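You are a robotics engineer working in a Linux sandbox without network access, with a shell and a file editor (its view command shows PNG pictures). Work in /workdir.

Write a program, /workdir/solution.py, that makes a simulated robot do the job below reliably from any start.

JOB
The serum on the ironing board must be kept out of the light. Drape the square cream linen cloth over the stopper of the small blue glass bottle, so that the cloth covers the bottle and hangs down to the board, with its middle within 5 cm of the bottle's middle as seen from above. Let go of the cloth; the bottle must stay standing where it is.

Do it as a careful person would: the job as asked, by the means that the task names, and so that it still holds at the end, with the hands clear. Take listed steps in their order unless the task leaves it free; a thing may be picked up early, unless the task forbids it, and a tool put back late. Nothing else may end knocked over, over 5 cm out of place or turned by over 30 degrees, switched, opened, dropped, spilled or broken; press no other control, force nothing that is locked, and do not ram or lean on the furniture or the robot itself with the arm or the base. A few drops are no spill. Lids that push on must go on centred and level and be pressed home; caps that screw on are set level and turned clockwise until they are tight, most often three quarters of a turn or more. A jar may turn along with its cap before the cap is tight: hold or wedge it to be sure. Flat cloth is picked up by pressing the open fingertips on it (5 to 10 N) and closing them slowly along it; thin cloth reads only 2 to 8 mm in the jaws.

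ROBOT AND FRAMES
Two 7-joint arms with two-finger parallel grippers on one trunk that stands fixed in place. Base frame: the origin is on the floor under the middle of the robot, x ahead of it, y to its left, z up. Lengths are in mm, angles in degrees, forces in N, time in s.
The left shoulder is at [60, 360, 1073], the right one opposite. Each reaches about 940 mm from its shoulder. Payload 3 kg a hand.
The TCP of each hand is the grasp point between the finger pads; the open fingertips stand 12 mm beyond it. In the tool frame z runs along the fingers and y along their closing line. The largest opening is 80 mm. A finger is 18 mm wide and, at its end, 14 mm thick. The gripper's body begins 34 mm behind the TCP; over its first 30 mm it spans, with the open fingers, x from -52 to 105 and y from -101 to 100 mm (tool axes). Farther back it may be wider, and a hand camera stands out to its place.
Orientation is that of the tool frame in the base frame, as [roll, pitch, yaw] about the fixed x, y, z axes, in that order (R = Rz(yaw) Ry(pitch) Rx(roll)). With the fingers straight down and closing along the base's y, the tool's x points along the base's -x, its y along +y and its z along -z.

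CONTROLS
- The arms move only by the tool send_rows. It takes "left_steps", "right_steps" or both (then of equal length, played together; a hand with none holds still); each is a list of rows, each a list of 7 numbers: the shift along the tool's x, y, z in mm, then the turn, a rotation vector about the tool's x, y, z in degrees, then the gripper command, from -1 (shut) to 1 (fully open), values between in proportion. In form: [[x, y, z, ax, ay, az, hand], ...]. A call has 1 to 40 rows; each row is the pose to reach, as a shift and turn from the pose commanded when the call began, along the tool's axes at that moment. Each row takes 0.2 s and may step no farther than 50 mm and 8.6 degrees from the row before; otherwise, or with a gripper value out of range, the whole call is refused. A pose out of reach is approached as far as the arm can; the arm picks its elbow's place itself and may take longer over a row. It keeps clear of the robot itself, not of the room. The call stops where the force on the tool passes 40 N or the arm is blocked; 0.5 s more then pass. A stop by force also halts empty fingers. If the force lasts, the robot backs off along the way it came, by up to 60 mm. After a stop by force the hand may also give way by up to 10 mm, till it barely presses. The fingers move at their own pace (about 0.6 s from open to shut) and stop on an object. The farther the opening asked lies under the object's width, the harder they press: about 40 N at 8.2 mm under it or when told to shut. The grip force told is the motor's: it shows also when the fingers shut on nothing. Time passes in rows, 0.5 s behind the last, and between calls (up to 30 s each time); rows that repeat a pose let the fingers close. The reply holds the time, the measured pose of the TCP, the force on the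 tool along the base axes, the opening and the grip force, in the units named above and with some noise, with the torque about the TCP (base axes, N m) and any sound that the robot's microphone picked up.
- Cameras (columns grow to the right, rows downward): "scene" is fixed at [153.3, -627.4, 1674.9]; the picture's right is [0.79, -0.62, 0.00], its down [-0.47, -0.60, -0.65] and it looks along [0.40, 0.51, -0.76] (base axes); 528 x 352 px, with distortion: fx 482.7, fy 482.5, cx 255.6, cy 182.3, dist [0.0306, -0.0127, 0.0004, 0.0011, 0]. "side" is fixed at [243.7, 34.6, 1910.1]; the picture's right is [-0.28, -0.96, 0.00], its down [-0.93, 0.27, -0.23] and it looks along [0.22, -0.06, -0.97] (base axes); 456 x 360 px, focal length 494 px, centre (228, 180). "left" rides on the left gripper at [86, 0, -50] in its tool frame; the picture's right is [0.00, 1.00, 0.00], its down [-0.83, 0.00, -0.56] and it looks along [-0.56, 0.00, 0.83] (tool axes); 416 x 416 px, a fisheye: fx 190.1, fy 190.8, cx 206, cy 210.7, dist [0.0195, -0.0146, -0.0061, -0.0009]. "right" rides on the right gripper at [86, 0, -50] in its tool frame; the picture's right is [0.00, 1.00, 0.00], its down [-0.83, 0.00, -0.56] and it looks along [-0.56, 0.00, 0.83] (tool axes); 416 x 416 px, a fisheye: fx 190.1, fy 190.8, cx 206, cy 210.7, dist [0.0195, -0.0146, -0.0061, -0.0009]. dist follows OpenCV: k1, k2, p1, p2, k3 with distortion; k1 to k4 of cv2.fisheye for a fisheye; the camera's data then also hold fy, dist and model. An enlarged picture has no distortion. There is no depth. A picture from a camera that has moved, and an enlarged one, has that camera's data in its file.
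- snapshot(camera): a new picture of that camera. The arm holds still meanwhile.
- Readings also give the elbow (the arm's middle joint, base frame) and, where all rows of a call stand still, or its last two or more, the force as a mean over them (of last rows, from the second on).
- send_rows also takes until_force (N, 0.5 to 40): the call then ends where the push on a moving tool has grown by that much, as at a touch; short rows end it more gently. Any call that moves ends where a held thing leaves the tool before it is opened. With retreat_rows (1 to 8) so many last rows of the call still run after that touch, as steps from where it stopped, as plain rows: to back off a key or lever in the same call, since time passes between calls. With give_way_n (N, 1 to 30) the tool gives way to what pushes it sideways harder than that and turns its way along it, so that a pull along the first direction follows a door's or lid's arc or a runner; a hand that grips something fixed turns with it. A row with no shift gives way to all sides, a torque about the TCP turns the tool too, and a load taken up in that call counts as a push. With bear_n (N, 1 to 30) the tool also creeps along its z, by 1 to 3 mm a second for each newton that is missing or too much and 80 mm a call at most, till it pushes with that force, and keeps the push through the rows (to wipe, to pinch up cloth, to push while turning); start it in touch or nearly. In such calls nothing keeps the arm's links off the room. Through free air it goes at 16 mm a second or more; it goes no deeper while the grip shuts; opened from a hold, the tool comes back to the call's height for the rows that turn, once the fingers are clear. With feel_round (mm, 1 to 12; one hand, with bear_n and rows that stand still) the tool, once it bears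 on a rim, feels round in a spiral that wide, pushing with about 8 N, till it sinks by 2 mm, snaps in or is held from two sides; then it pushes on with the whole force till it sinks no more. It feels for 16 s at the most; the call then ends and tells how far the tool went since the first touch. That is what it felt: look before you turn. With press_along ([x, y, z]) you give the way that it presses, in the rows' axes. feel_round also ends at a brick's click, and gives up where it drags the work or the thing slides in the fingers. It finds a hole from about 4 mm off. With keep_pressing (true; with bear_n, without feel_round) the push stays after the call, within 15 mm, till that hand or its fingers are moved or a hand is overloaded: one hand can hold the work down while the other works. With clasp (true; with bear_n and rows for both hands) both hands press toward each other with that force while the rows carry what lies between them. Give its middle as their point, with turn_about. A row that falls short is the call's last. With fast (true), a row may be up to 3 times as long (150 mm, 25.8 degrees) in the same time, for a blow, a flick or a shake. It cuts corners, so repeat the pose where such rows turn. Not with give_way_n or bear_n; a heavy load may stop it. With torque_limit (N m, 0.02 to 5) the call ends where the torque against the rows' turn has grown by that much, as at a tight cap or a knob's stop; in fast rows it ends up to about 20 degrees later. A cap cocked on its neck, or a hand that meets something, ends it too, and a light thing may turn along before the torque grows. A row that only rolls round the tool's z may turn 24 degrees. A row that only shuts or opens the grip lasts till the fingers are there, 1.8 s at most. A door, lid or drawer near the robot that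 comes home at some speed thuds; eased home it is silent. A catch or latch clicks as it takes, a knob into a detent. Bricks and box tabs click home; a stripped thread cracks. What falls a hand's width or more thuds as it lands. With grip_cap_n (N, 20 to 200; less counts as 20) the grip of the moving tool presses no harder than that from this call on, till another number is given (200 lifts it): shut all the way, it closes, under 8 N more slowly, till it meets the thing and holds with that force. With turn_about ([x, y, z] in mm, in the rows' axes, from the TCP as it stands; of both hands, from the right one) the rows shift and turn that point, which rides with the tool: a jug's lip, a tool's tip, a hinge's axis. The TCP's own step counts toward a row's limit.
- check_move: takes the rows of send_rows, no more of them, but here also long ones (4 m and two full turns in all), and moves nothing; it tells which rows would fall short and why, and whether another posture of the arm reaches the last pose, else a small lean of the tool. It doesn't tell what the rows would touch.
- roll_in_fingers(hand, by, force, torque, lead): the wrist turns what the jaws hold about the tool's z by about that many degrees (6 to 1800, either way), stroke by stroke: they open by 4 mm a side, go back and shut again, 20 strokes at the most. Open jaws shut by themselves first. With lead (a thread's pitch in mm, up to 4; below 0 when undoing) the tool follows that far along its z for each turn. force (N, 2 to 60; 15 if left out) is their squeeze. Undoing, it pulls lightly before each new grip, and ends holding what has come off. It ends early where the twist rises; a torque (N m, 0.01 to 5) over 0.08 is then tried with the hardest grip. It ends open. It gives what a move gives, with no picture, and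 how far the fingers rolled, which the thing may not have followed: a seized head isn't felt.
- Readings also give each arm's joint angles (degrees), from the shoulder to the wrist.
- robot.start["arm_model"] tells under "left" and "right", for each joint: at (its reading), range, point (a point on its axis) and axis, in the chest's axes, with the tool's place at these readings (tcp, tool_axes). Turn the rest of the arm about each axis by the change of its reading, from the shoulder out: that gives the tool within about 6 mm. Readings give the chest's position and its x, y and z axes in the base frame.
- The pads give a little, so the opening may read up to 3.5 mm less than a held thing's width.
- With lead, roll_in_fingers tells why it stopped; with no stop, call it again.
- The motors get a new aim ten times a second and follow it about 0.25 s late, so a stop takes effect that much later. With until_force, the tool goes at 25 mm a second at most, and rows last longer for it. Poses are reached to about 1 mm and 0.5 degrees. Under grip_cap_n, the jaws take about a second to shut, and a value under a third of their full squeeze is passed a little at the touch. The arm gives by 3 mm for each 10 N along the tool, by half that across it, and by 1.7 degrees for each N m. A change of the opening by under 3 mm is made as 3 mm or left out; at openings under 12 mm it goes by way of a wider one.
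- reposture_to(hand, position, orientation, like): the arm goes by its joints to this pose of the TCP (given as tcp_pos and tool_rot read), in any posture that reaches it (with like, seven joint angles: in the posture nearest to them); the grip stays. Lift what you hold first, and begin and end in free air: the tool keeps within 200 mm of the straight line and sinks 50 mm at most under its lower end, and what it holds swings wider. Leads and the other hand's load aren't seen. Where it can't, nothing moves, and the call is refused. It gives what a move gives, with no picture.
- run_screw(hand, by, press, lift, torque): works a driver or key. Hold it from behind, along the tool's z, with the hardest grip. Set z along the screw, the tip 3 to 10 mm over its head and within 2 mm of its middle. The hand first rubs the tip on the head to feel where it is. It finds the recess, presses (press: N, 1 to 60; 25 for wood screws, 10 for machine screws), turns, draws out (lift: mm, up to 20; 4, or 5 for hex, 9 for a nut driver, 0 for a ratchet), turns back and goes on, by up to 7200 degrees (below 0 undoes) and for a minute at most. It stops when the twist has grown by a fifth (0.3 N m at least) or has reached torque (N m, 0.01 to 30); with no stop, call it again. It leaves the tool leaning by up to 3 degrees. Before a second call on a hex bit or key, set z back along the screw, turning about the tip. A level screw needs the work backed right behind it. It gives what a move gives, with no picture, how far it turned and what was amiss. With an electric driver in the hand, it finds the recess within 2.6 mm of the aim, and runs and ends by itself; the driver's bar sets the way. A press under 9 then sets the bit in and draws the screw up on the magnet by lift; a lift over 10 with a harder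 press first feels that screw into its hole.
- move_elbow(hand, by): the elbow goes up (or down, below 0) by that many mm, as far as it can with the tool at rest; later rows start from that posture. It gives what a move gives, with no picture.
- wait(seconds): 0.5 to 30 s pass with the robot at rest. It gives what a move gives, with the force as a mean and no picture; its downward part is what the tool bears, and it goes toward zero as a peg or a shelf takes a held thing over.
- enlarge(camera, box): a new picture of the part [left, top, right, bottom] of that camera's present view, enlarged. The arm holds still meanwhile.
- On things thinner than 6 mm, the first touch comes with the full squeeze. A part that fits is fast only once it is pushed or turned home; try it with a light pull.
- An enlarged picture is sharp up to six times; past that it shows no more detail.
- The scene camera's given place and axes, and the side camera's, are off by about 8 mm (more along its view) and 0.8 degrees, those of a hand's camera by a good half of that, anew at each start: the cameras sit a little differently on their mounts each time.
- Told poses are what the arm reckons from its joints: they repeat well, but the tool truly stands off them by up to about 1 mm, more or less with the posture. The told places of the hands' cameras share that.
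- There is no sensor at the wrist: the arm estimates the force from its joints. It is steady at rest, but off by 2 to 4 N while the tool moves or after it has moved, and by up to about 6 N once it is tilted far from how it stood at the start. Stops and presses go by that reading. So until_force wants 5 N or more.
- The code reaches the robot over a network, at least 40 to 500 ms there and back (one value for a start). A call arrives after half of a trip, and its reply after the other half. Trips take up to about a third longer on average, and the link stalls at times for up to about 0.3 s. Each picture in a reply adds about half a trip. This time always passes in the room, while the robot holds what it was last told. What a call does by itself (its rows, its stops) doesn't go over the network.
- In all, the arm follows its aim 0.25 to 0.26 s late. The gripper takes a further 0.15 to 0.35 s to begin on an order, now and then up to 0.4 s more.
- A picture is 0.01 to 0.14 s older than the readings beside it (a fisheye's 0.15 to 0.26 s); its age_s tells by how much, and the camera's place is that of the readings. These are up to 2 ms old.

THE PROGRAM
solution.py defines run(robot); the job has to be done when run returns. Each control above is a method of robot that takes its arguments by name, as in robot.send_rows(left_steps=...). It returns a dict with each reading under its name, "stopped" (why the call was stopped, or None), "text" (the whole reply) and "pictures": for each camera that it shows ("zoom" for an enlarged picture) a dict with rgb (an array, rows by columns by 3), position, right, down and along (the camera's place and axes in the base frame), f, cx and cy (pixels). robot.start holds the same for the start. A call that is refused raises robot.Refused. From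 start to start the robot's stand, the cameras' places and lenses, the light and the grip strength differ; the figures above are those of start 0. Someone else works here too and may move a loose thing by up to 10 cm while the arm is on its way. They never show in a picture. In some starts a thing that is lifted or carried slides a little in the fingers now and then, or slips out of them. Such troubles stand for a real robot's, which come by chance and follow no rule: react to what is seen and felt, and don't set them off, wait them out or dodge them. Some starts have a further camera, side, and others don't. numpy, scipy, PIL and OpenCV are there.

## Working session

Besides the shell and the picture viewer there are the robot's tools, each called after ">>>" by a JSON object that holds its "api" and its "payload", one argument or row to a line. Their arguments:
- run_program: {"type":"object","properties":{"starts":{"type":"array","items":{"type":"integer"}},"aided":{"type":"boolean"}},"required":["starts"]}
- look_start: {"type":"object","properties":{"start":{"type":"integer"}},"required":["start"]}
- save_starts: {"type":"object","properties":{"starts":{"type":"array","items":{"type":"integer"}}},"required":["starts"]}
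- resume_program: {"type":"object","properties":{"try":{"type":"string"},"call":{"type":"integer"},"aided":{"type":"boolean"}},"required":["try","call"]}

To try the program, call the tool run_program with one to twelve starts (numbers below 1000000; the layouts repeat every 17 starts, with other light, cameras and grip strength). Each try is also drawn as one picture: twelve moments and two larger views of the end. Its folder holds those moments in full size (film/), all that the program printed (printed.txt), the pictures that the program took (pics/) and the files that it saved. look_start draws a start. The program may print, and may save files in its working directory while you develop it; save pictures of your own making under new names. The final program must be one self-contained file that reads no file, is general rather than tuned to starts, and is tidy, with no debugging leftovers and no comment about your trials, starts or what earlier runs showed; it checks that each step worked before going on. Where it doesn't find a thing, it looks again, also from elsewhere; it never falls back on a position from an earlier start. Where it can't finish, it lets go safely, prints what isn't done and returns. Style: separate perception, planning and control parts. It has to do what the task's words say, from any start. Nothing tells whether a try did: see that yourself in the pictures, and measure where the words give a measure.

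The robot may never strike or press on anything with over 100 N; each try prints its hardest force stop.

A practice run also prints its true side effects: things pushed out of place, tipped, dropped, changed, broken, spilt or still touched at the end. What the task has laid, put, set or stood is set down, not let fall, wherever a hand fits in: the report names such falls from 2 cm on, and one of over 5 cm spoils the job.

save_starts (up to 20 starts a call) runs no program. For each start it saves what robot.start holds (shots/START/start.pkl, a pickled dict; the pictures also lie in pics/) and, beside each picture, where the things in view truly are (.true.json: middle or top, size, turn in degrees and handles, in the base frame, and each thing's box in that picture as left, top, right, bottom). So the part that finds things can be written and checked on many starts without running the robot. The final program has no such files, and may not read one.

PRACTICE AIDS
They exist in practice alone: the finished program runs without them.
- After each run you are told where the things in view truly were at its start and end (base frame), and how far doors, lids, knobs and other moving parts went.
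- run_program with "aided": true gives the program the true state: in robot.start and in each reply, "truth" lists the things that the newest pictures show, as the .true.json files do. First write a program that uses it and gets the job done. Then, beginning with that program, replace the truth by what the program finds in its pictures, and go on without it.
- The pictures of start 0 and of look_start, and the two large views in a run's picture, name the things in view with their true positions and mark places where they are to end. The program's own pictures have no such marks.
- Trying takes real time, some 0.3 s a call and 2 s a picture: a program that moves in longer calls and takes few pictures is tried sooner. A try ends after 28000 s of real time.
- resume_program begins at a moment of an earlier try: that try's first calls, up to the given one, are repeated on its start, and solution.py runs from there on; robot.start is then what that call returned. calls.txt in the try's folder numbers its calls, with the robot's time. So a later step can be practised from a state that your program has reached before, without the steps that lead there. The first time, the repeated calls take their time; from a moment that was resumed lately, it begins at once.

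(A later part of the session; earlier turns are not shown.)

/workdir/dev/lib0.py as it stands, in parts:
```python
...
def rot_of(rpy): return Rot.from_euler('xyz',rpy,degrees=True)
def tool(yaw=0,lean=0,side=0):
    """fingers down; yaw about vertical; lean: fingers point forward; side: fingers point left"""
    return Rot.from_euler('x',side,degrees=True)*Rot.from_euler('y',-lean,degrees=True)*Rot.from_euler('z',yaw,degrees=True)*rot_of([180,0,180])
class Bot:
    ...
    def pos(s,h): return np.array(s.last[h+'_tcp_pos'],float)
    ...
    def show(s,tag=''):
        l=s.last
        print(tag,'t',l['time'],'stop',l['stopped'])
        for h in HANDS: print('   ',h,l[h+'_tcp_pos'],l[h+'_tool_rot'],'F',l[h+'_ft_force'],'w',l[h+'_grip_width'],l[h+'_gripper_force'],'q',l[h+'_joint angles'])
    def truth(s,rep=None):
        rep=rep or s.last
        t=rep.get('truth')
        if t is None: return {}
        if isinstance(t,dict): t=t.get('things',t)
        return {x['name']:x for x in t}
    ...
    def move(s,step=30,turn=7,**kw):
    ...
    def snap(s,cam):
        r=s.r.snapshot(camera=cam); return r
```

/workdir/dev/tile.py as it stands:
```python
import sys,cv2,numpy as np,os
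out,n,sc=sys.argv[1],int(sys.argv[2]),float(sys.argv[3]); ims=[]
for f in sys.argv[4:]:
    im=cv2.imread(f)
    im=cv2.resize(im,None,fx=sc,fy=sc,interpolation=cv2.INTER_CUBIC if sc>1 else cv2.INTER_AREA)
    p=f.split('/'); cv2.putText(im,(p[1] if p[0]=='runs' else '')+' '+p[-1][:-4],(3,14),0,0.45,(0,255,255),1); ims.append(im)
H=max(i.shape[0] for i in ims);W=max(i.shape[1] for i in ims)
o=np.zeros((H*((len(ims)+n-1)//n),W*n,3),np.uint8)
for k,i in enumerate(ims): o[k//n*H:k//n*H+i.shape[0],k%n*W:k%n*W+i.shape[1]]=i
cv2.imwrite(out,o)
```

View /workdir/dev/m1.png

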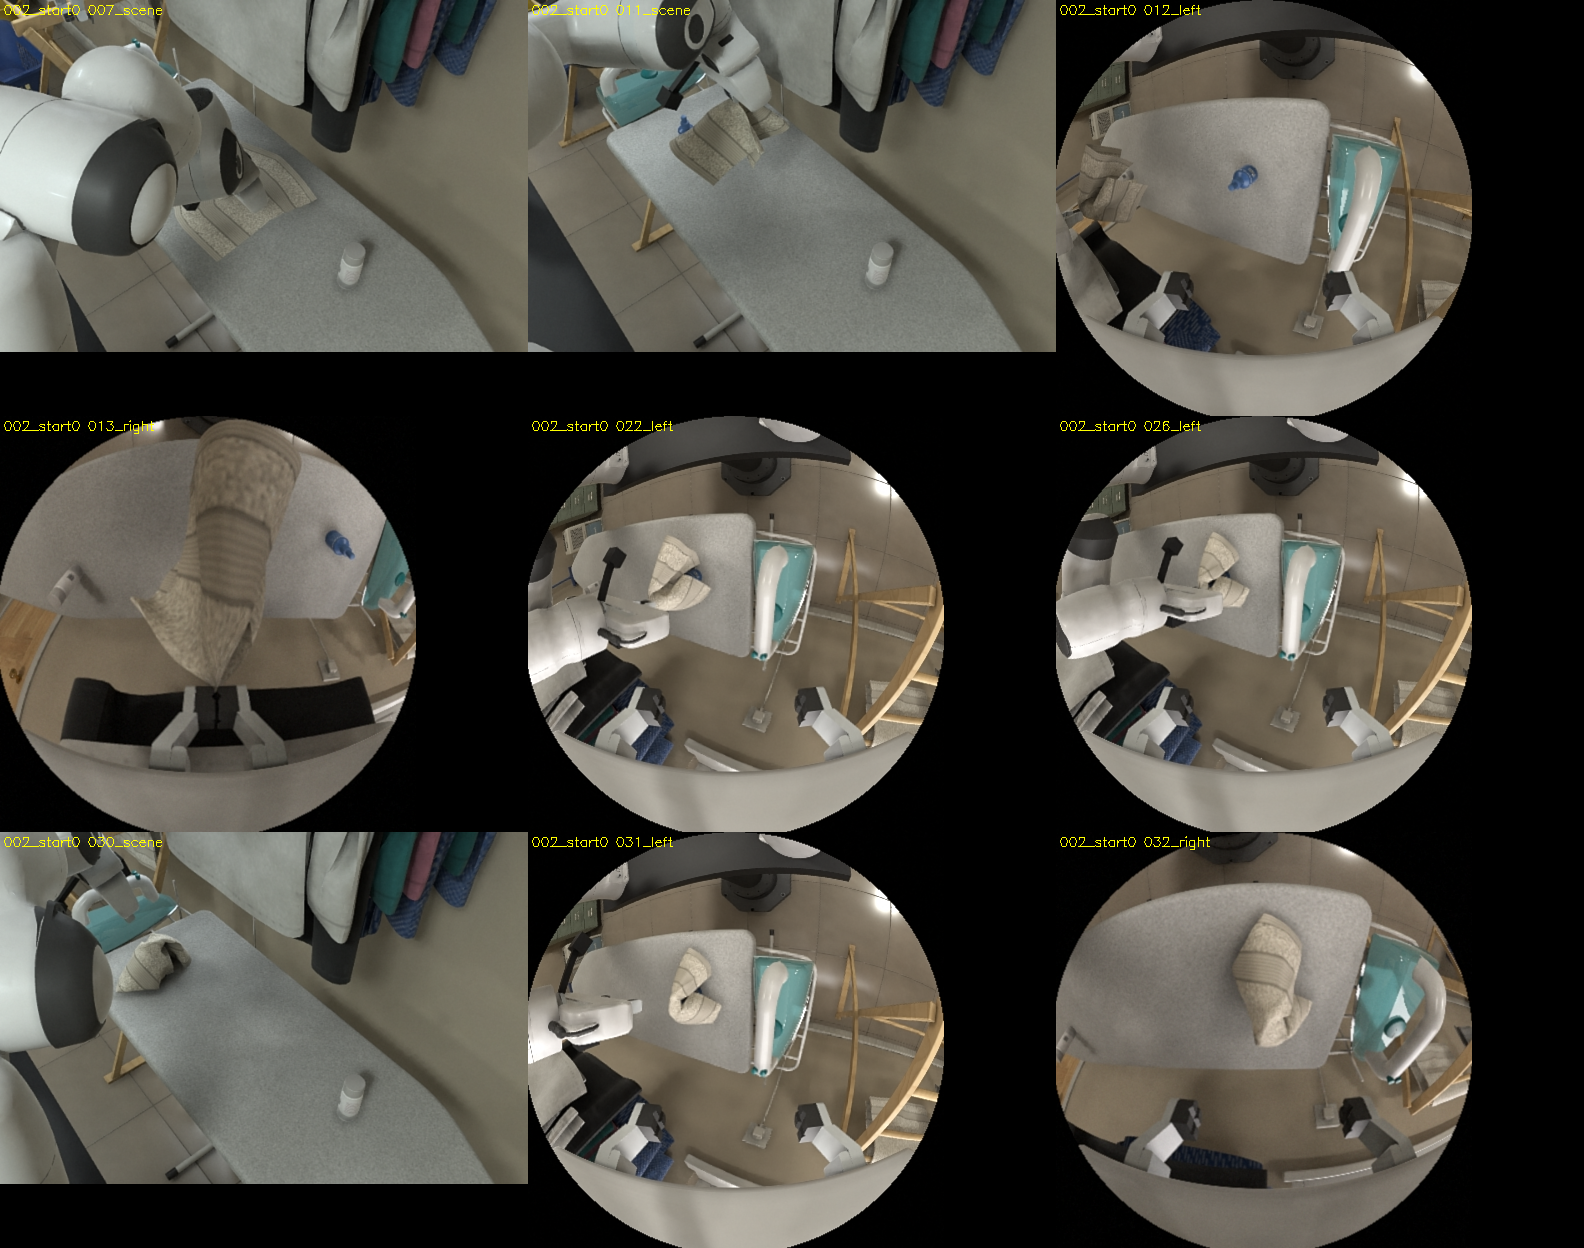

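```bash
cd /workdir; cat >> dev/lib0.py <<'E'
def start_no(robot):
    import pickle,glob
    K={603:0,464:1,496:2,537:3,456:4,648:5,596:6,468:7,519:8,525:9,494:10,564:11,513:12,600:13,588:14,474:15,466:16}
    return K.get(int(robot.start['left_tcp_pos'][0]))
def project(p,X):
    d=np.array(X,float)-p['position']; z=d@p['along']
    return p['cx']+p['f']*(d@p['right'])/z, p['cy']+p['f']*(d@p['down'])/z
def zoom(b,cam,X,half):
    p=b.r.start['pictures'][cam]; u,v=project(p,X); r=half*p['f']/((np.array(X)-p['position'])@p['along'])
    H,W=p['rgb'].shape[:2]
    return b.r.enlarge(camera=cam,box=[int(max(0,u-r)),int(max(0,v-r)),int(min(W,u+r)),int(min(H,v+r))])
def cl(b,rep,tag=''):
    T=b.truth(rep); c=T.get('linen guest cloth'); bo=T.get('serum bottle')
    if c: print(tag,'cloth',c['centre'],c['own_corners'],'top',c['top_z'],'open',c['lies_open'],'bottle',bo and (bo['centre'],bo['tilt']))
E
cat dev/lib0.py > solution.py; cat >> solution.py <<'E'
def run(robot):
    b=Bot(robot); T=b.truth(); t0=time.time(); s=start_no(robot)
    W,ins={0:(50,35),6:(80,48),9:(30,25)}[s]
    c=np.array(T['linen guest cloth']['centre']); bo=np.array(T['serum bottle']['centre']); z=c[2]
    R=tool(0,15); g=W/40-1
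    y=c[1]+140-ins
    b.move(right=([c[0]-190,c[1]-190,1090],tool(35,15)),left=([c[0]-70,y+100,1100],R,g))
    b.move(left=([c[0]-8,y,z+30],R))
    b.move(left=([c[0],y,z],R),step=4,until_force=6)
    n=int(W/7)
    b.last=robot.send_rows(left_steps=[[0,0,0,0,0,0,g]]*3+[[0,0,0,0,0,0,g-(g+1)*k/n] for k in range(1,n+1)]+[[0,0,0,0,0,0,-1]]*3,bear_n=7); b.grip['left']=-1; b.show('pinch')
    cl(b,b.snap('right'),'pinch')
    b.move(left=([bo[0]+10,y,z+12+130],R),step=15)
    cl(b,b.snap('right'),'lift')
    b.move(left=([bo[0],y+30,z+12+200],R),step=15)
    cl(b,b.snap('right'),'lift'); b.snap('left')
    b.move(left=([bo[0],bo[1],z+12+200],R),step=15)
    cl(b,b.snap('right'),'over');  b.snap('left'); b.snap('scene')
    b.move(left=([bo[0],bo[1]+50,z+12+150],R),step=10)
    cl(b,b.snap('right'),'lay')
    b.move(left=([bo[0],bo[1]+80,z+12+90],R),step=10); b.show('lay')
    cl(b,b.snap('right'),'lay')
    b.move(left=(b.pos('left'),R,-0.3))
    b.move(left=([bo[0]-50,bo[1]+60,1130],R,1),step=20)
    cl(b,b.snap('right'),'end'); b.snap('left'); zoom(b,'scene',bo,170)
    print('real',time.time()-t0)
E
```

```text
(no output)
```

>>> {"api": "run_program", "payload": {
  "starts": [0,6,9],
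  "aided": true
}}

```text
start 0: the program ran to its end; ended at 28 s after 23 calls; force stops 0; side effects: none; picture: runs/003_start0/film.png
truly, at the start (base frame, mm): linen guest cloth middle [530.0, -88.0, 880.0], its own corners [[670.0, -227.0, 880.0], [670.0, 52.0, 880.0], [390.0, 53.0, 880.0], [390.0, -227.0, 880.0]], 100% lying open; ironing board top top [530.0, -87.0, 879.0], turned -90.0 degrees; iron heat dial middle [515.0, 359.0, 939.0], turned to 0.0 degrees (shut 0.0, open 270.0); iron middle [530.0, 359.0, 936.0], turned -180.0 degrees; serum cap middle [490.0, 150.0, 938.0], turned 90.0 degrees; serum bottle middle [490.0, 150.0, 901.0], turned 90.0 degrees; deodorant cap middle [560.0, -380.0, 969.0], turned 90.0 degrees; deodorant stick middle [560.0, -380.0, 919.0], turned 90.0 degrees; iron plug middle [938.0, 359.0, 920.0], turned -90.0 degrees; ironing board middle [530.0, -200.0, 439.0], turned -90.0 degrees; t-shirt on a hanger middle [623.0, -57.0, 1496.0], turned 89.0 degrees; blouse on a hanger middle [560.0, -66.0, 1545.0], turned 91.0 degrees; shirt on a hanger middle [771.0, -51.0, 1465.0], turned 88.0 degrees
truly, at the end (base frame, mm): linen guest cloth middle [499.0, 181.0, 906.0], its own corners [[601.0, 151.0, 880.0], [582.0, 259.0, 880.0], [493.0, 259.0, 880.0], [407.0, 91.0, 880.0]], 37% lying open; ironing board top top [530.0, -87.0, 879.0], turned -90.0 degrees; serum cap middle [490.0, 150.0, 938.0], turned 90.0 degrees; serum bottle middle [490.0, 150.0, 901.0], turned 90.0 degrees; iron heat dial middle [515.0, 359.0, 939.0], turned to 0.0 degrees (shut 0.0, open 270.0); deodorant cap middle [560.0, -380.0, 969.0], turned 90.0 degrees; iron middle [530.0, 359.0, 936.0], turned -180.0 degrees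; deodorant stick middle [560.0, -380.0, 919.0], turned 90.0 degrees; ironing board middle [530.0, -200.0, 439.0], turned -90.0 degrees
truly, parts that move: iron heat dial turns from 0 (shut) to 270 (open) degrees: 0 at the start, 0 to 0 on the way, 0 at the end
pinch t 11.2 stop None
    left [526.8, 16.5, 894.5] [-179.8, 15.1, 179.9] F [-2.2, 3.0, 9.0] w 1.8 27.3 q [13.2, 18.4, 22.8, 127.8, -35.8, 26.7, 65.2]
    right [340.0, -277.7, 1090.0] [-171.0, 12.2, -143.9] F [-1.2, -0.1, 1.4] w 80.1 0.1 q [21.9, -60.9, -2.6, 167.4, -8.9, 59.6, -11.3]
pinch cloth [535.0, -54.0, 882.0] [[677.0, -186.0, 880.0], [641.0, 88.0, 880.0], [426.0, 86.0, 904.0], [397.0, -188.0, 880.0]] top 904.0 open 0.9 bottle ([490.0, 150.0, 901.0], 0)
lift cloth [515.0, -14.0, 928.0] [[663.0, -72.0, 880.0], [508.0, 72.0, 913.0], [503.0, 106.0, 929.0], [400.0, -130.0, 880.0]] top 1014.0 open 0.59 bottle ([490.0, 150.0, 901.0], 0)
lift cloth [499.0, 47.0, 986.0] [[607.0, 46.0, 880.0], [502.0, 112.0, 987.0], [504.0, 136.0, 1011.0], [403.0, -14.0, 880.0]] top 1087.0 open 0.34 bottle ([490.0, 150.0, 901.0], 0)
over cloth [499.0, 151.0, 986.0] [[601.0, 149.0, 880.0], [502.0, 216.0, 988.0], [504.0, 240.0, 1011.0], [410.0, 90.0, 880.0]] top 1088.0 open 0.32 bottle ([490.0, 150.0, 901.0], 0)
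lay cloth [497.0, 182.0, 945.0] [[601.0, 149.0, 880.0], [497.0, 247.0, 933.0], [510.0, 290.0, 962.0], [407.0, 91.0, 880.0]] top 1037.0 open 0.37 bottle ([490.0, 150.0, 901.0], 0)
lay t 23.7 stop None
    left [490.1, 229.9, 981.7] [-179.8, 14.9, 180.0] F [0.5, -0.4, 0.3] w 1.8 26.8 q [5.3, -14.7, 12.6, 154.0, -2.6, 26.1, 20.1]
    right [340.1, -277.7, 1090.0] [-171.0, 12.2, -143.9] F [-0.8, -0.7, 0.2] w 80.1 0.1 q [21.9, -60.9, -2.6, 167.4, -8.8, 59.6, -11.3]
lay cloth [495.0, 182.0, 915.0] [[601.0, 150.0, 880.0], [502.0, 246.0, 880.0], [486.0, 269.0, 880.0], [407.0, 91.0, 880.0]] top 981.0 open 0.35 bottle ([490.0, 150.0, 901.0], 0)
end cloth [499.0, 181.0, 906.0] [[601.0, 151.0, 880.0], [582.0, 259.0, 880.0], [493.0, 259.0, 880.0], [407.0, 91.0, 880.0]] top 963.0 open 0.37 bottle ([490.0, 150.0, 901.0], 0)
real 121.68111848831177

start 6: the program ran to its end; ended at 31 s after 23 calls; force stops 0; side effects: none; picture: runs/003_start6/film.png
truly, at the start (base frame, mm): linen guest cloth middle [530.0, -88.0, 880.0], its own corners [[670.0, -227.0, 880.0], [670.0, 52.0, 880.0], [390.0, 53.0, 880.0], [390.0, -227.0, 880.0]], 100% lying open; ironing board top top [530.0, -87.0, 879.0], turned -90.0 degrees; iron heat dial middle [515.0, 359.0, 939.0], turned to 0.0 degrees (shut 0.0, open 270.0); iron middle [530.0, 359.0, 936.0], turned -180.0 degrees; serum cap middle [490.0, 150.0, 938.0], turned 90.0 degrees; serum bottle middle [490.0, 150.0, 901.0], turned 90.0 degrees; deodorant cap middle [560.0, -380.0, 969.0], turned 90.0 degrees; deodorant stick middle [560.0, -380.0, 919.0], turned 90.0 degrees; ironing board middle [530.0, -200.0, 439.0], turned -90.0 degrees; iron plug middle [938.0, 359.0, 920.0], turned -90.0 degrees; t-shirt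 on a hanger middle [623.0, -57.0, 1496.0], turned 89.0 degrees; blouse on a hanger middle [560.0, -66.0, 1545.0], turned 91.0 degrees; shirt on a hanger middle [771.0, -51.0, 1465.0], turned 88.0 degrees
truly, at the end (base frame, mm): linen guest cloth middle [495.0, 190.0, 917.0], its own corners [[571.0, 148.0, 909.0], [548.0, 239.0, 880.0], [423.0, 266.0, 880.0], [414.0, 98.0, 880.0]], 32% lying open; ironing board top top [530.0, -87.0, 879.0], turned -90.0 degrees; serum cap middle [490.0, 150.0, 938.0], turned 90.0 degrees; serum bottle middle [490.0, 150.0, 901.0], turned 90.0 degrees; iron heat dial middle [515.0, 359.0, 939.0], turned to 0.0 degrees (shut 0.0, open 270.0); deodorant cap middle [560.0, -380.0, 969.0], turned 90.0 degrees; iron middle [530.0, 359.0, 936.0], turned -180.0 degrees; deodorant stick middle [560.0, -380.0, 919.0], turned 90.0 degrees; ironing board middle [530.0, -200.0, 439.0], turned -90.0 degrees
truly, parts that move: iron heat dial turns from 0 (shut) to 270 (open) degrees: 0 at the start, 0 to 0 on the way, 0 at the end
pinch t 11.6 stop None
    left [527.4, 3.2, 894.8] [-179.8, 15.0, 179.5] F [-2.7, 1.5, 6.1] w 1.7 30.5 q [15.7, 19.3, 21.6, 126.1, -34.9, 27.5, 64.9]
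    right [339.7, -277.8, 1090.1] [-171.2, 12.3, -144.0] F [1.9, -0.3, -0.1] w 80.0 0.0 q [21.9, -61.1, -2.7, 167.4, -8.8, 59.7, -11.2]
pinch cloth [529.0, -59.0, 881.0] [[668.0, -191.0, 880.0], [634.0, 82.0, 880.0], [426.0, 82.0, 880.0], [388.0, -188.0, 880.0]] top 901.0 open 0.91 bottle ([490.0, 150.0, 901.0], 0)
lift cloth [508.0, -22.0, 938.0] [[654.0, -77.0, 880.0], [582.0, 77.0, 944.0], [405.0, 51.0, 939.0], [392.0, -125.0, 880.0]] top 1022.0 open 0.54 bottle ([490.0, 150.0, 901.0], 0)
lift cloth [493.0, 35.0, 996.0] [[587.0, 35.0, 880.0], [569.0, 112.0, 1019.0], [385.0, 70.0, 1015.0], [409.0, -9.0, 880.0]] top 1094.0 open 0.25 bottle ([490.0, 150.0, 901.0], 0)
over cloth [493.0, 151.0, 996.0] [[580.0, 140.0, 880.0], [568.0, 232.0, 1022.0], [387.0, 188.0, 1015.0], [414.0, 112.0, 880.0]] top 1094.0 open 0.23 bottle ([490.0, 150.0, 901.0], 0)
lay cloth [494.0, 182.0, 952.0] [[580.0, 142.0, 880.0], [567.0, 238.0, 943.0], [409.0, 250.0, 954.0], [411.0, 107.0, 880.0]] top 1044.0 open 0.29 bottle ([490.0, 150.0, 901.0], 0)
lay t 25.8 stop None
    left [490.1, 230.6, 982.3] [180.0, 14.7, 179.9] F [-2.4, 0.0, 1.3] w 1.7 31.0 q [6.9, -14.7, 10.8, 153.8, -3.7, 26.6, 20.7]
    right [339.7, -277.8, 1090.1] [-171.2, 12.3, -144.0] F [1.0, -1.0, -0.4] w 80.0 0.1 q [21.9, -61.1, -2.7, 167.4, -8.8, 59.7, -11.2]
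lay cloth [490.0, 189.0, 920.0] [[570.0, 144.0, 911.0], [548.0, 239.0, 880.0], [428.0, 267.0, 882.0], [413.0, 99.0, 880.0]] top 984.0 open 0.3 bottle ([490.0, 150.0, 901.0], 0)
end cloth [495.0, 190.0, 917.0] [[571.0, 148.0, 909.0], [548.0, 239.0, 880.0], [423.0, 266.0, 880.0], [414.0, 98.0, 880.0]] top 982.0 open 0.32 bottle ([490.0, 150.0, 901.0], 0)
real 132.4361493587494

start 9: the program ran to its end; ended at 26 s after 23 calls; force stops 0; side effects: none; picture: runs/003_start9/film.png
truly, at the start (base frame, mm): linen guest cloth middle [530.0, -88.0, 880.0], its own corners [[670.0, -227.0, 880.0], [670.0, 52.0, 880.0], [390.0, 53.0, 880.0], [390.0, -227.0, 880.0]], 100% lying open; ironing board top top [530.0, -87.0, 879.0], turned -90.0 degrees; iron heat dial middle [515.0, 359.0, 939.0], turned to 0.0 degrees (shut 0.0, open 270.0); serum cap middle [490.0, 150.0, 938.0], turned 90.0 degrees; serum bottle middle [490.0, 150.0, 901.0], turned 90.0 degrees; iron middle [530.0, 359.0, 936.0], turned -180.0 degrees; deodorant cap middle [560.0, -380.0, 969.0], turned 90.0 degrees; deodorant stick middle [560.0, -380.0, 919.0], turned 90.0 degrees; ironing board middle [530.0, -200.0, 439.0], turned -90.0 degrees; t-shirt on a hanger middle [623.0, -57.0, 1496.0], turned 89.0 degrees; blouse on a hanger middle [560.0, -66.0, 1545.0], turned 91.0 degrees; shirt on a hanger middle [771.0, -51.0, 1465.0], turned 88.0 degrees
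truly, at the end (base frame, mm): linen guest cloth middle [531.0, -73.0, 880.0], its own corners [[671.0, -212.0, 880.0], [660.0, 68.0, 880.0], [401.0, 70.0, 880.0], [391.0, -210.0, 880.0]], 100% lying open; ironing board top top [530.0, -87.0, 879.0], turned -90.0 degrees; serum cap middle [490.0, 150.0, 938.0], turned 90.0 degrees; serum bottle middle [490.0, 150.0, 901.0], turned 90.0 degrees; iron heat dial middle [515.0, 359.0, 939.0], turned to 0.0 degrees (shut 0.0, open 270.0); deodorant cap middle [560.0, -380.0, 969.0], turned 90.0 degrees; iron middle [530.0, 359.0, 936.0], turned -180.0 degrees; deodorant stick middle [560.0, -380.0, 919.0], turned 90.0 degrees; ironing board middle [530.0, -200.0, 439.0], turned -90.0 degrees
truly, parts that move: iron heat dial turns from 0 (shut) to 270 (open) degrees: 0 at the start, 0 to 0 on the way, 0 at the end
pinch t 10.6 stop None
    left [527.9, 25.7, 894.7] [-179.7, 15.0, -179.9] F [-2.4, -0.6, 7.8] w 0.0 30.0 q [13.8, 17.5, 21.3, 128.9, -34.4, 25.9, 63.6]
    right [339.6, -277.8, 1089.5] [-171.3, 12.3, -144.3] F [0.7, 2.4, 0.2] w 79.9 0.2 q [21.5, -60.9, -2.5, 167.4, -8.4, 59.6, -11.3]
pinch cloth [531.0, -73.0, 880.0] [[671.0, -212.0, 880.0], [658.0, 68.0, 880.0], [403.0, 70.0, 880.0], [391.0, -209.0, 880.0]] top 894.0 open 1.0 bottle ([490.0, 150.0, 901.0], 0)
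lift cloth [531.0, -73.0, 880.0] [[671.0, -212.0, 880.0], [660.0, 68.0, 880.0], [401.0, 70.0, 880.0], [391.0, -210.0, 880.0]] top 893.0 open 1.0 bottle ([490.0, 150.0, 901.0], 0)
lift cloth [531.0, -73.0, 880.0] [[671.0, -212.0, 880.0], [660.0, 68.0, 880.0], [401.0, 70.0, 880.0], [391.0, -210.0, 880.0]] top 893.0 open 1.0 bottle ([490.0, 150.0, 901.0], 0)
over cloth [531.0, -73.0, 880.0] [[671.0, -212.0, 880.0], [660.0, 68.0, 880.0], [401.0, 70.0, 880.0], [391.0, -210.0, 880.0]] top 893.0 open 1.0 bottle ([490.0, 150.0, 901.0], 0)
lay cloth [531.0, -73.0, 880.0] [[671.0, -212.0, 880.0], [660.0, 68.0, 880.0], [401.0, 70.0, 880.0], [391.0, -210.0, 880.0]] top 893.0 open 1.0 bottle ([490.0, 150.0, 901.0], 0)
lay t 21.9 stop None
    left [489.5, 230.0, 982.2] [179.7, 15.0, -180.0] F [-0.8, -1.6, -0.1] w 0.0 29.6 q [6.4, -14.9, 11.5, 154.1, -4.3, 26.3, 21.6]
    right [339.9, -277.8, 1089.3] [-171.3, 12.3, -144.3] F [0.6, 1.9, 0.5] w 79.9 0.1 q [21.5, -60.9, -2.5, 167.4, -8.4, 59.6, -11.3]
lay cloth [531.0, -73.0, 880.0] [[671.0, -212.0, 880.0], [660.0, 68.0, 880.0], [401.0, 70.0, 880.0], [391.0, -210.0, 880.0]] top 893.0 open 1.0 bottle ([490.0, 150.0, 901.0], 0)
end cloth [531.0, -73.0, 880.0] [[671.0, -212.0, 880.0], [660.0, 68.0, 880.0], [401.0, 70.0, 880.0], [391.0, -210.0, 880.0]] top 893.0 open 1.0 bottle ([490.0, 150.0, 901.0], 0)
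real 60.52204203605652
```

```bash
cd /workdir; python3 dev/tile.py dev/m1.png 4 1 $(ls runs/003_start0/pics/0{0[1-9],[1-9]?}_*.png)
```

```text
(no output)
```

View /workdir/dev/m1.png

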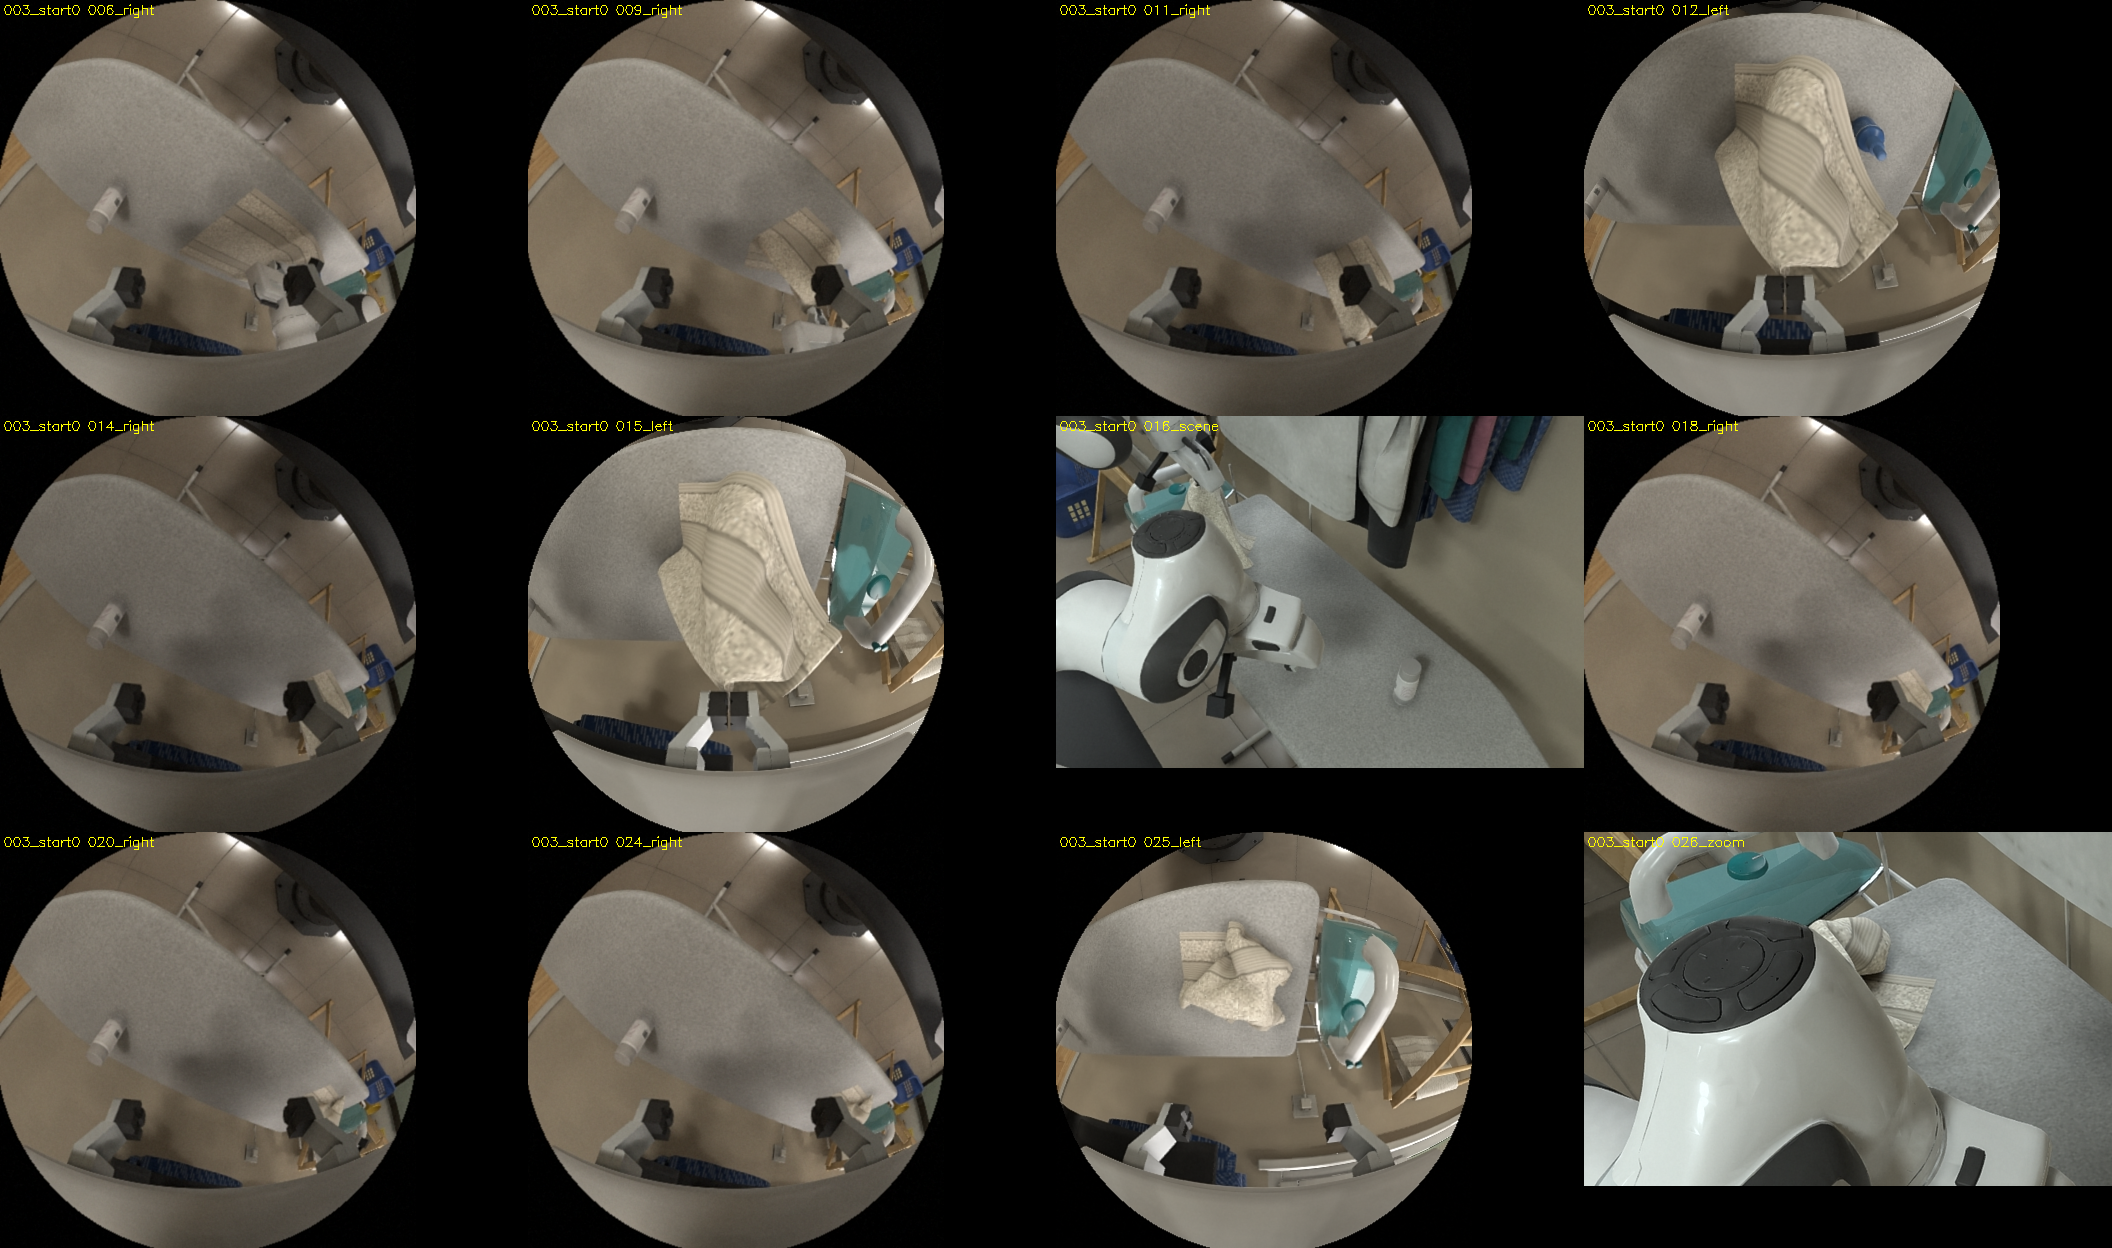

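```bash
cd /workdir; cat >> dev/lib0.py <<'E'
def aim(yaw,lean):
    return Rot.from_euler('z',yaw,degrees=True)*Rot.from_euler('y',-lean,degrees=True)*rot_of([180,0,180])
E
cat dev/lib0.py > solution.py; cat >> solution.py <<'E'
def run(robot):
    b=Bot(robot); T=b.truth(); t0=time.time(); s=start_no(robot)
    W,ins,h,y1,y2={1:(50,35,150,10,70),2:(60,40,150,10,70),3:(70,45,150,10,70),4:(80,48,150,10,70),5:(50,35,120,30,80),7:(60,40,120,30,80),
      8:(80,48,120,30,80),10:(60,60,150,0,60),11:(80,60,130,0,60),12:(60,40,170,0,65),13:(80,48,100,40,80),14:(45,32,150,10,70)}[s]
    print('VAR',W,ins,h,y1,y2)
    c=np.array(T['linen guest cloth']['centre']); bo=np.array(T['serum bottle']['centre']); z=c[2]
    R=tool(0,15); g=W/40-1
    y=c[1]+140-ins
    b.move(right=([c[0]-130,c[1]-90,1130],aim(65,30)),left=([c[0]-70,y+100,1100],R,g))
    b.move(left=([c[0]-8,y,z+30],R))
    cl(b,b.snap('right'),'pre')
    b.move(left=([c[0],y,z],R),step=4,until_force=6)
    n=int(W/7)
    b.last=robot.send_rows(left_steps=[[0,0,0,0,0,0,g]]*3+[[0,0,0,0,0,0,g-(g+1)*k/n] for k in range(1,n+1)]+[[0,0,0,0,0,0,-1]]*3,bear_n=7); b.grip['left']=-1
    cl(b,b.snap('right'),'pinch %s'%b.last['left_grip_width'])
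    b.move(left=([bo[0]+10,y-30,z+12+h],R),step=15)
    cl(b,b.snap('right'),'lift %s %s'%(b.last['left_grip_width'],b.last['stopped']))
    b.move(left=([bo[0]-5,bo[1]+y1,z+12+h],R),step=12)
    cl(b,b.snap('right'),'over %s %s'%(b.last['left_grip_width'],b.last['stopped']))
    b.move(left=([bo[0]-5,bo[1]+y2,z+12+85],R),step=10)
    cl(b,b.snap('right'),'lay %s %s'%(b.last['left_grip_width'],b.last['stopped']))
    b.move(left=(b.pos('left'),R,-0.3))
    b.move(left=([bo[0]-30,bo[1]+10,1090],R,1),step=20)
    cl(b,b.snap('right'),'end'); b.snap('left')
E
```

```text
(no output)
```

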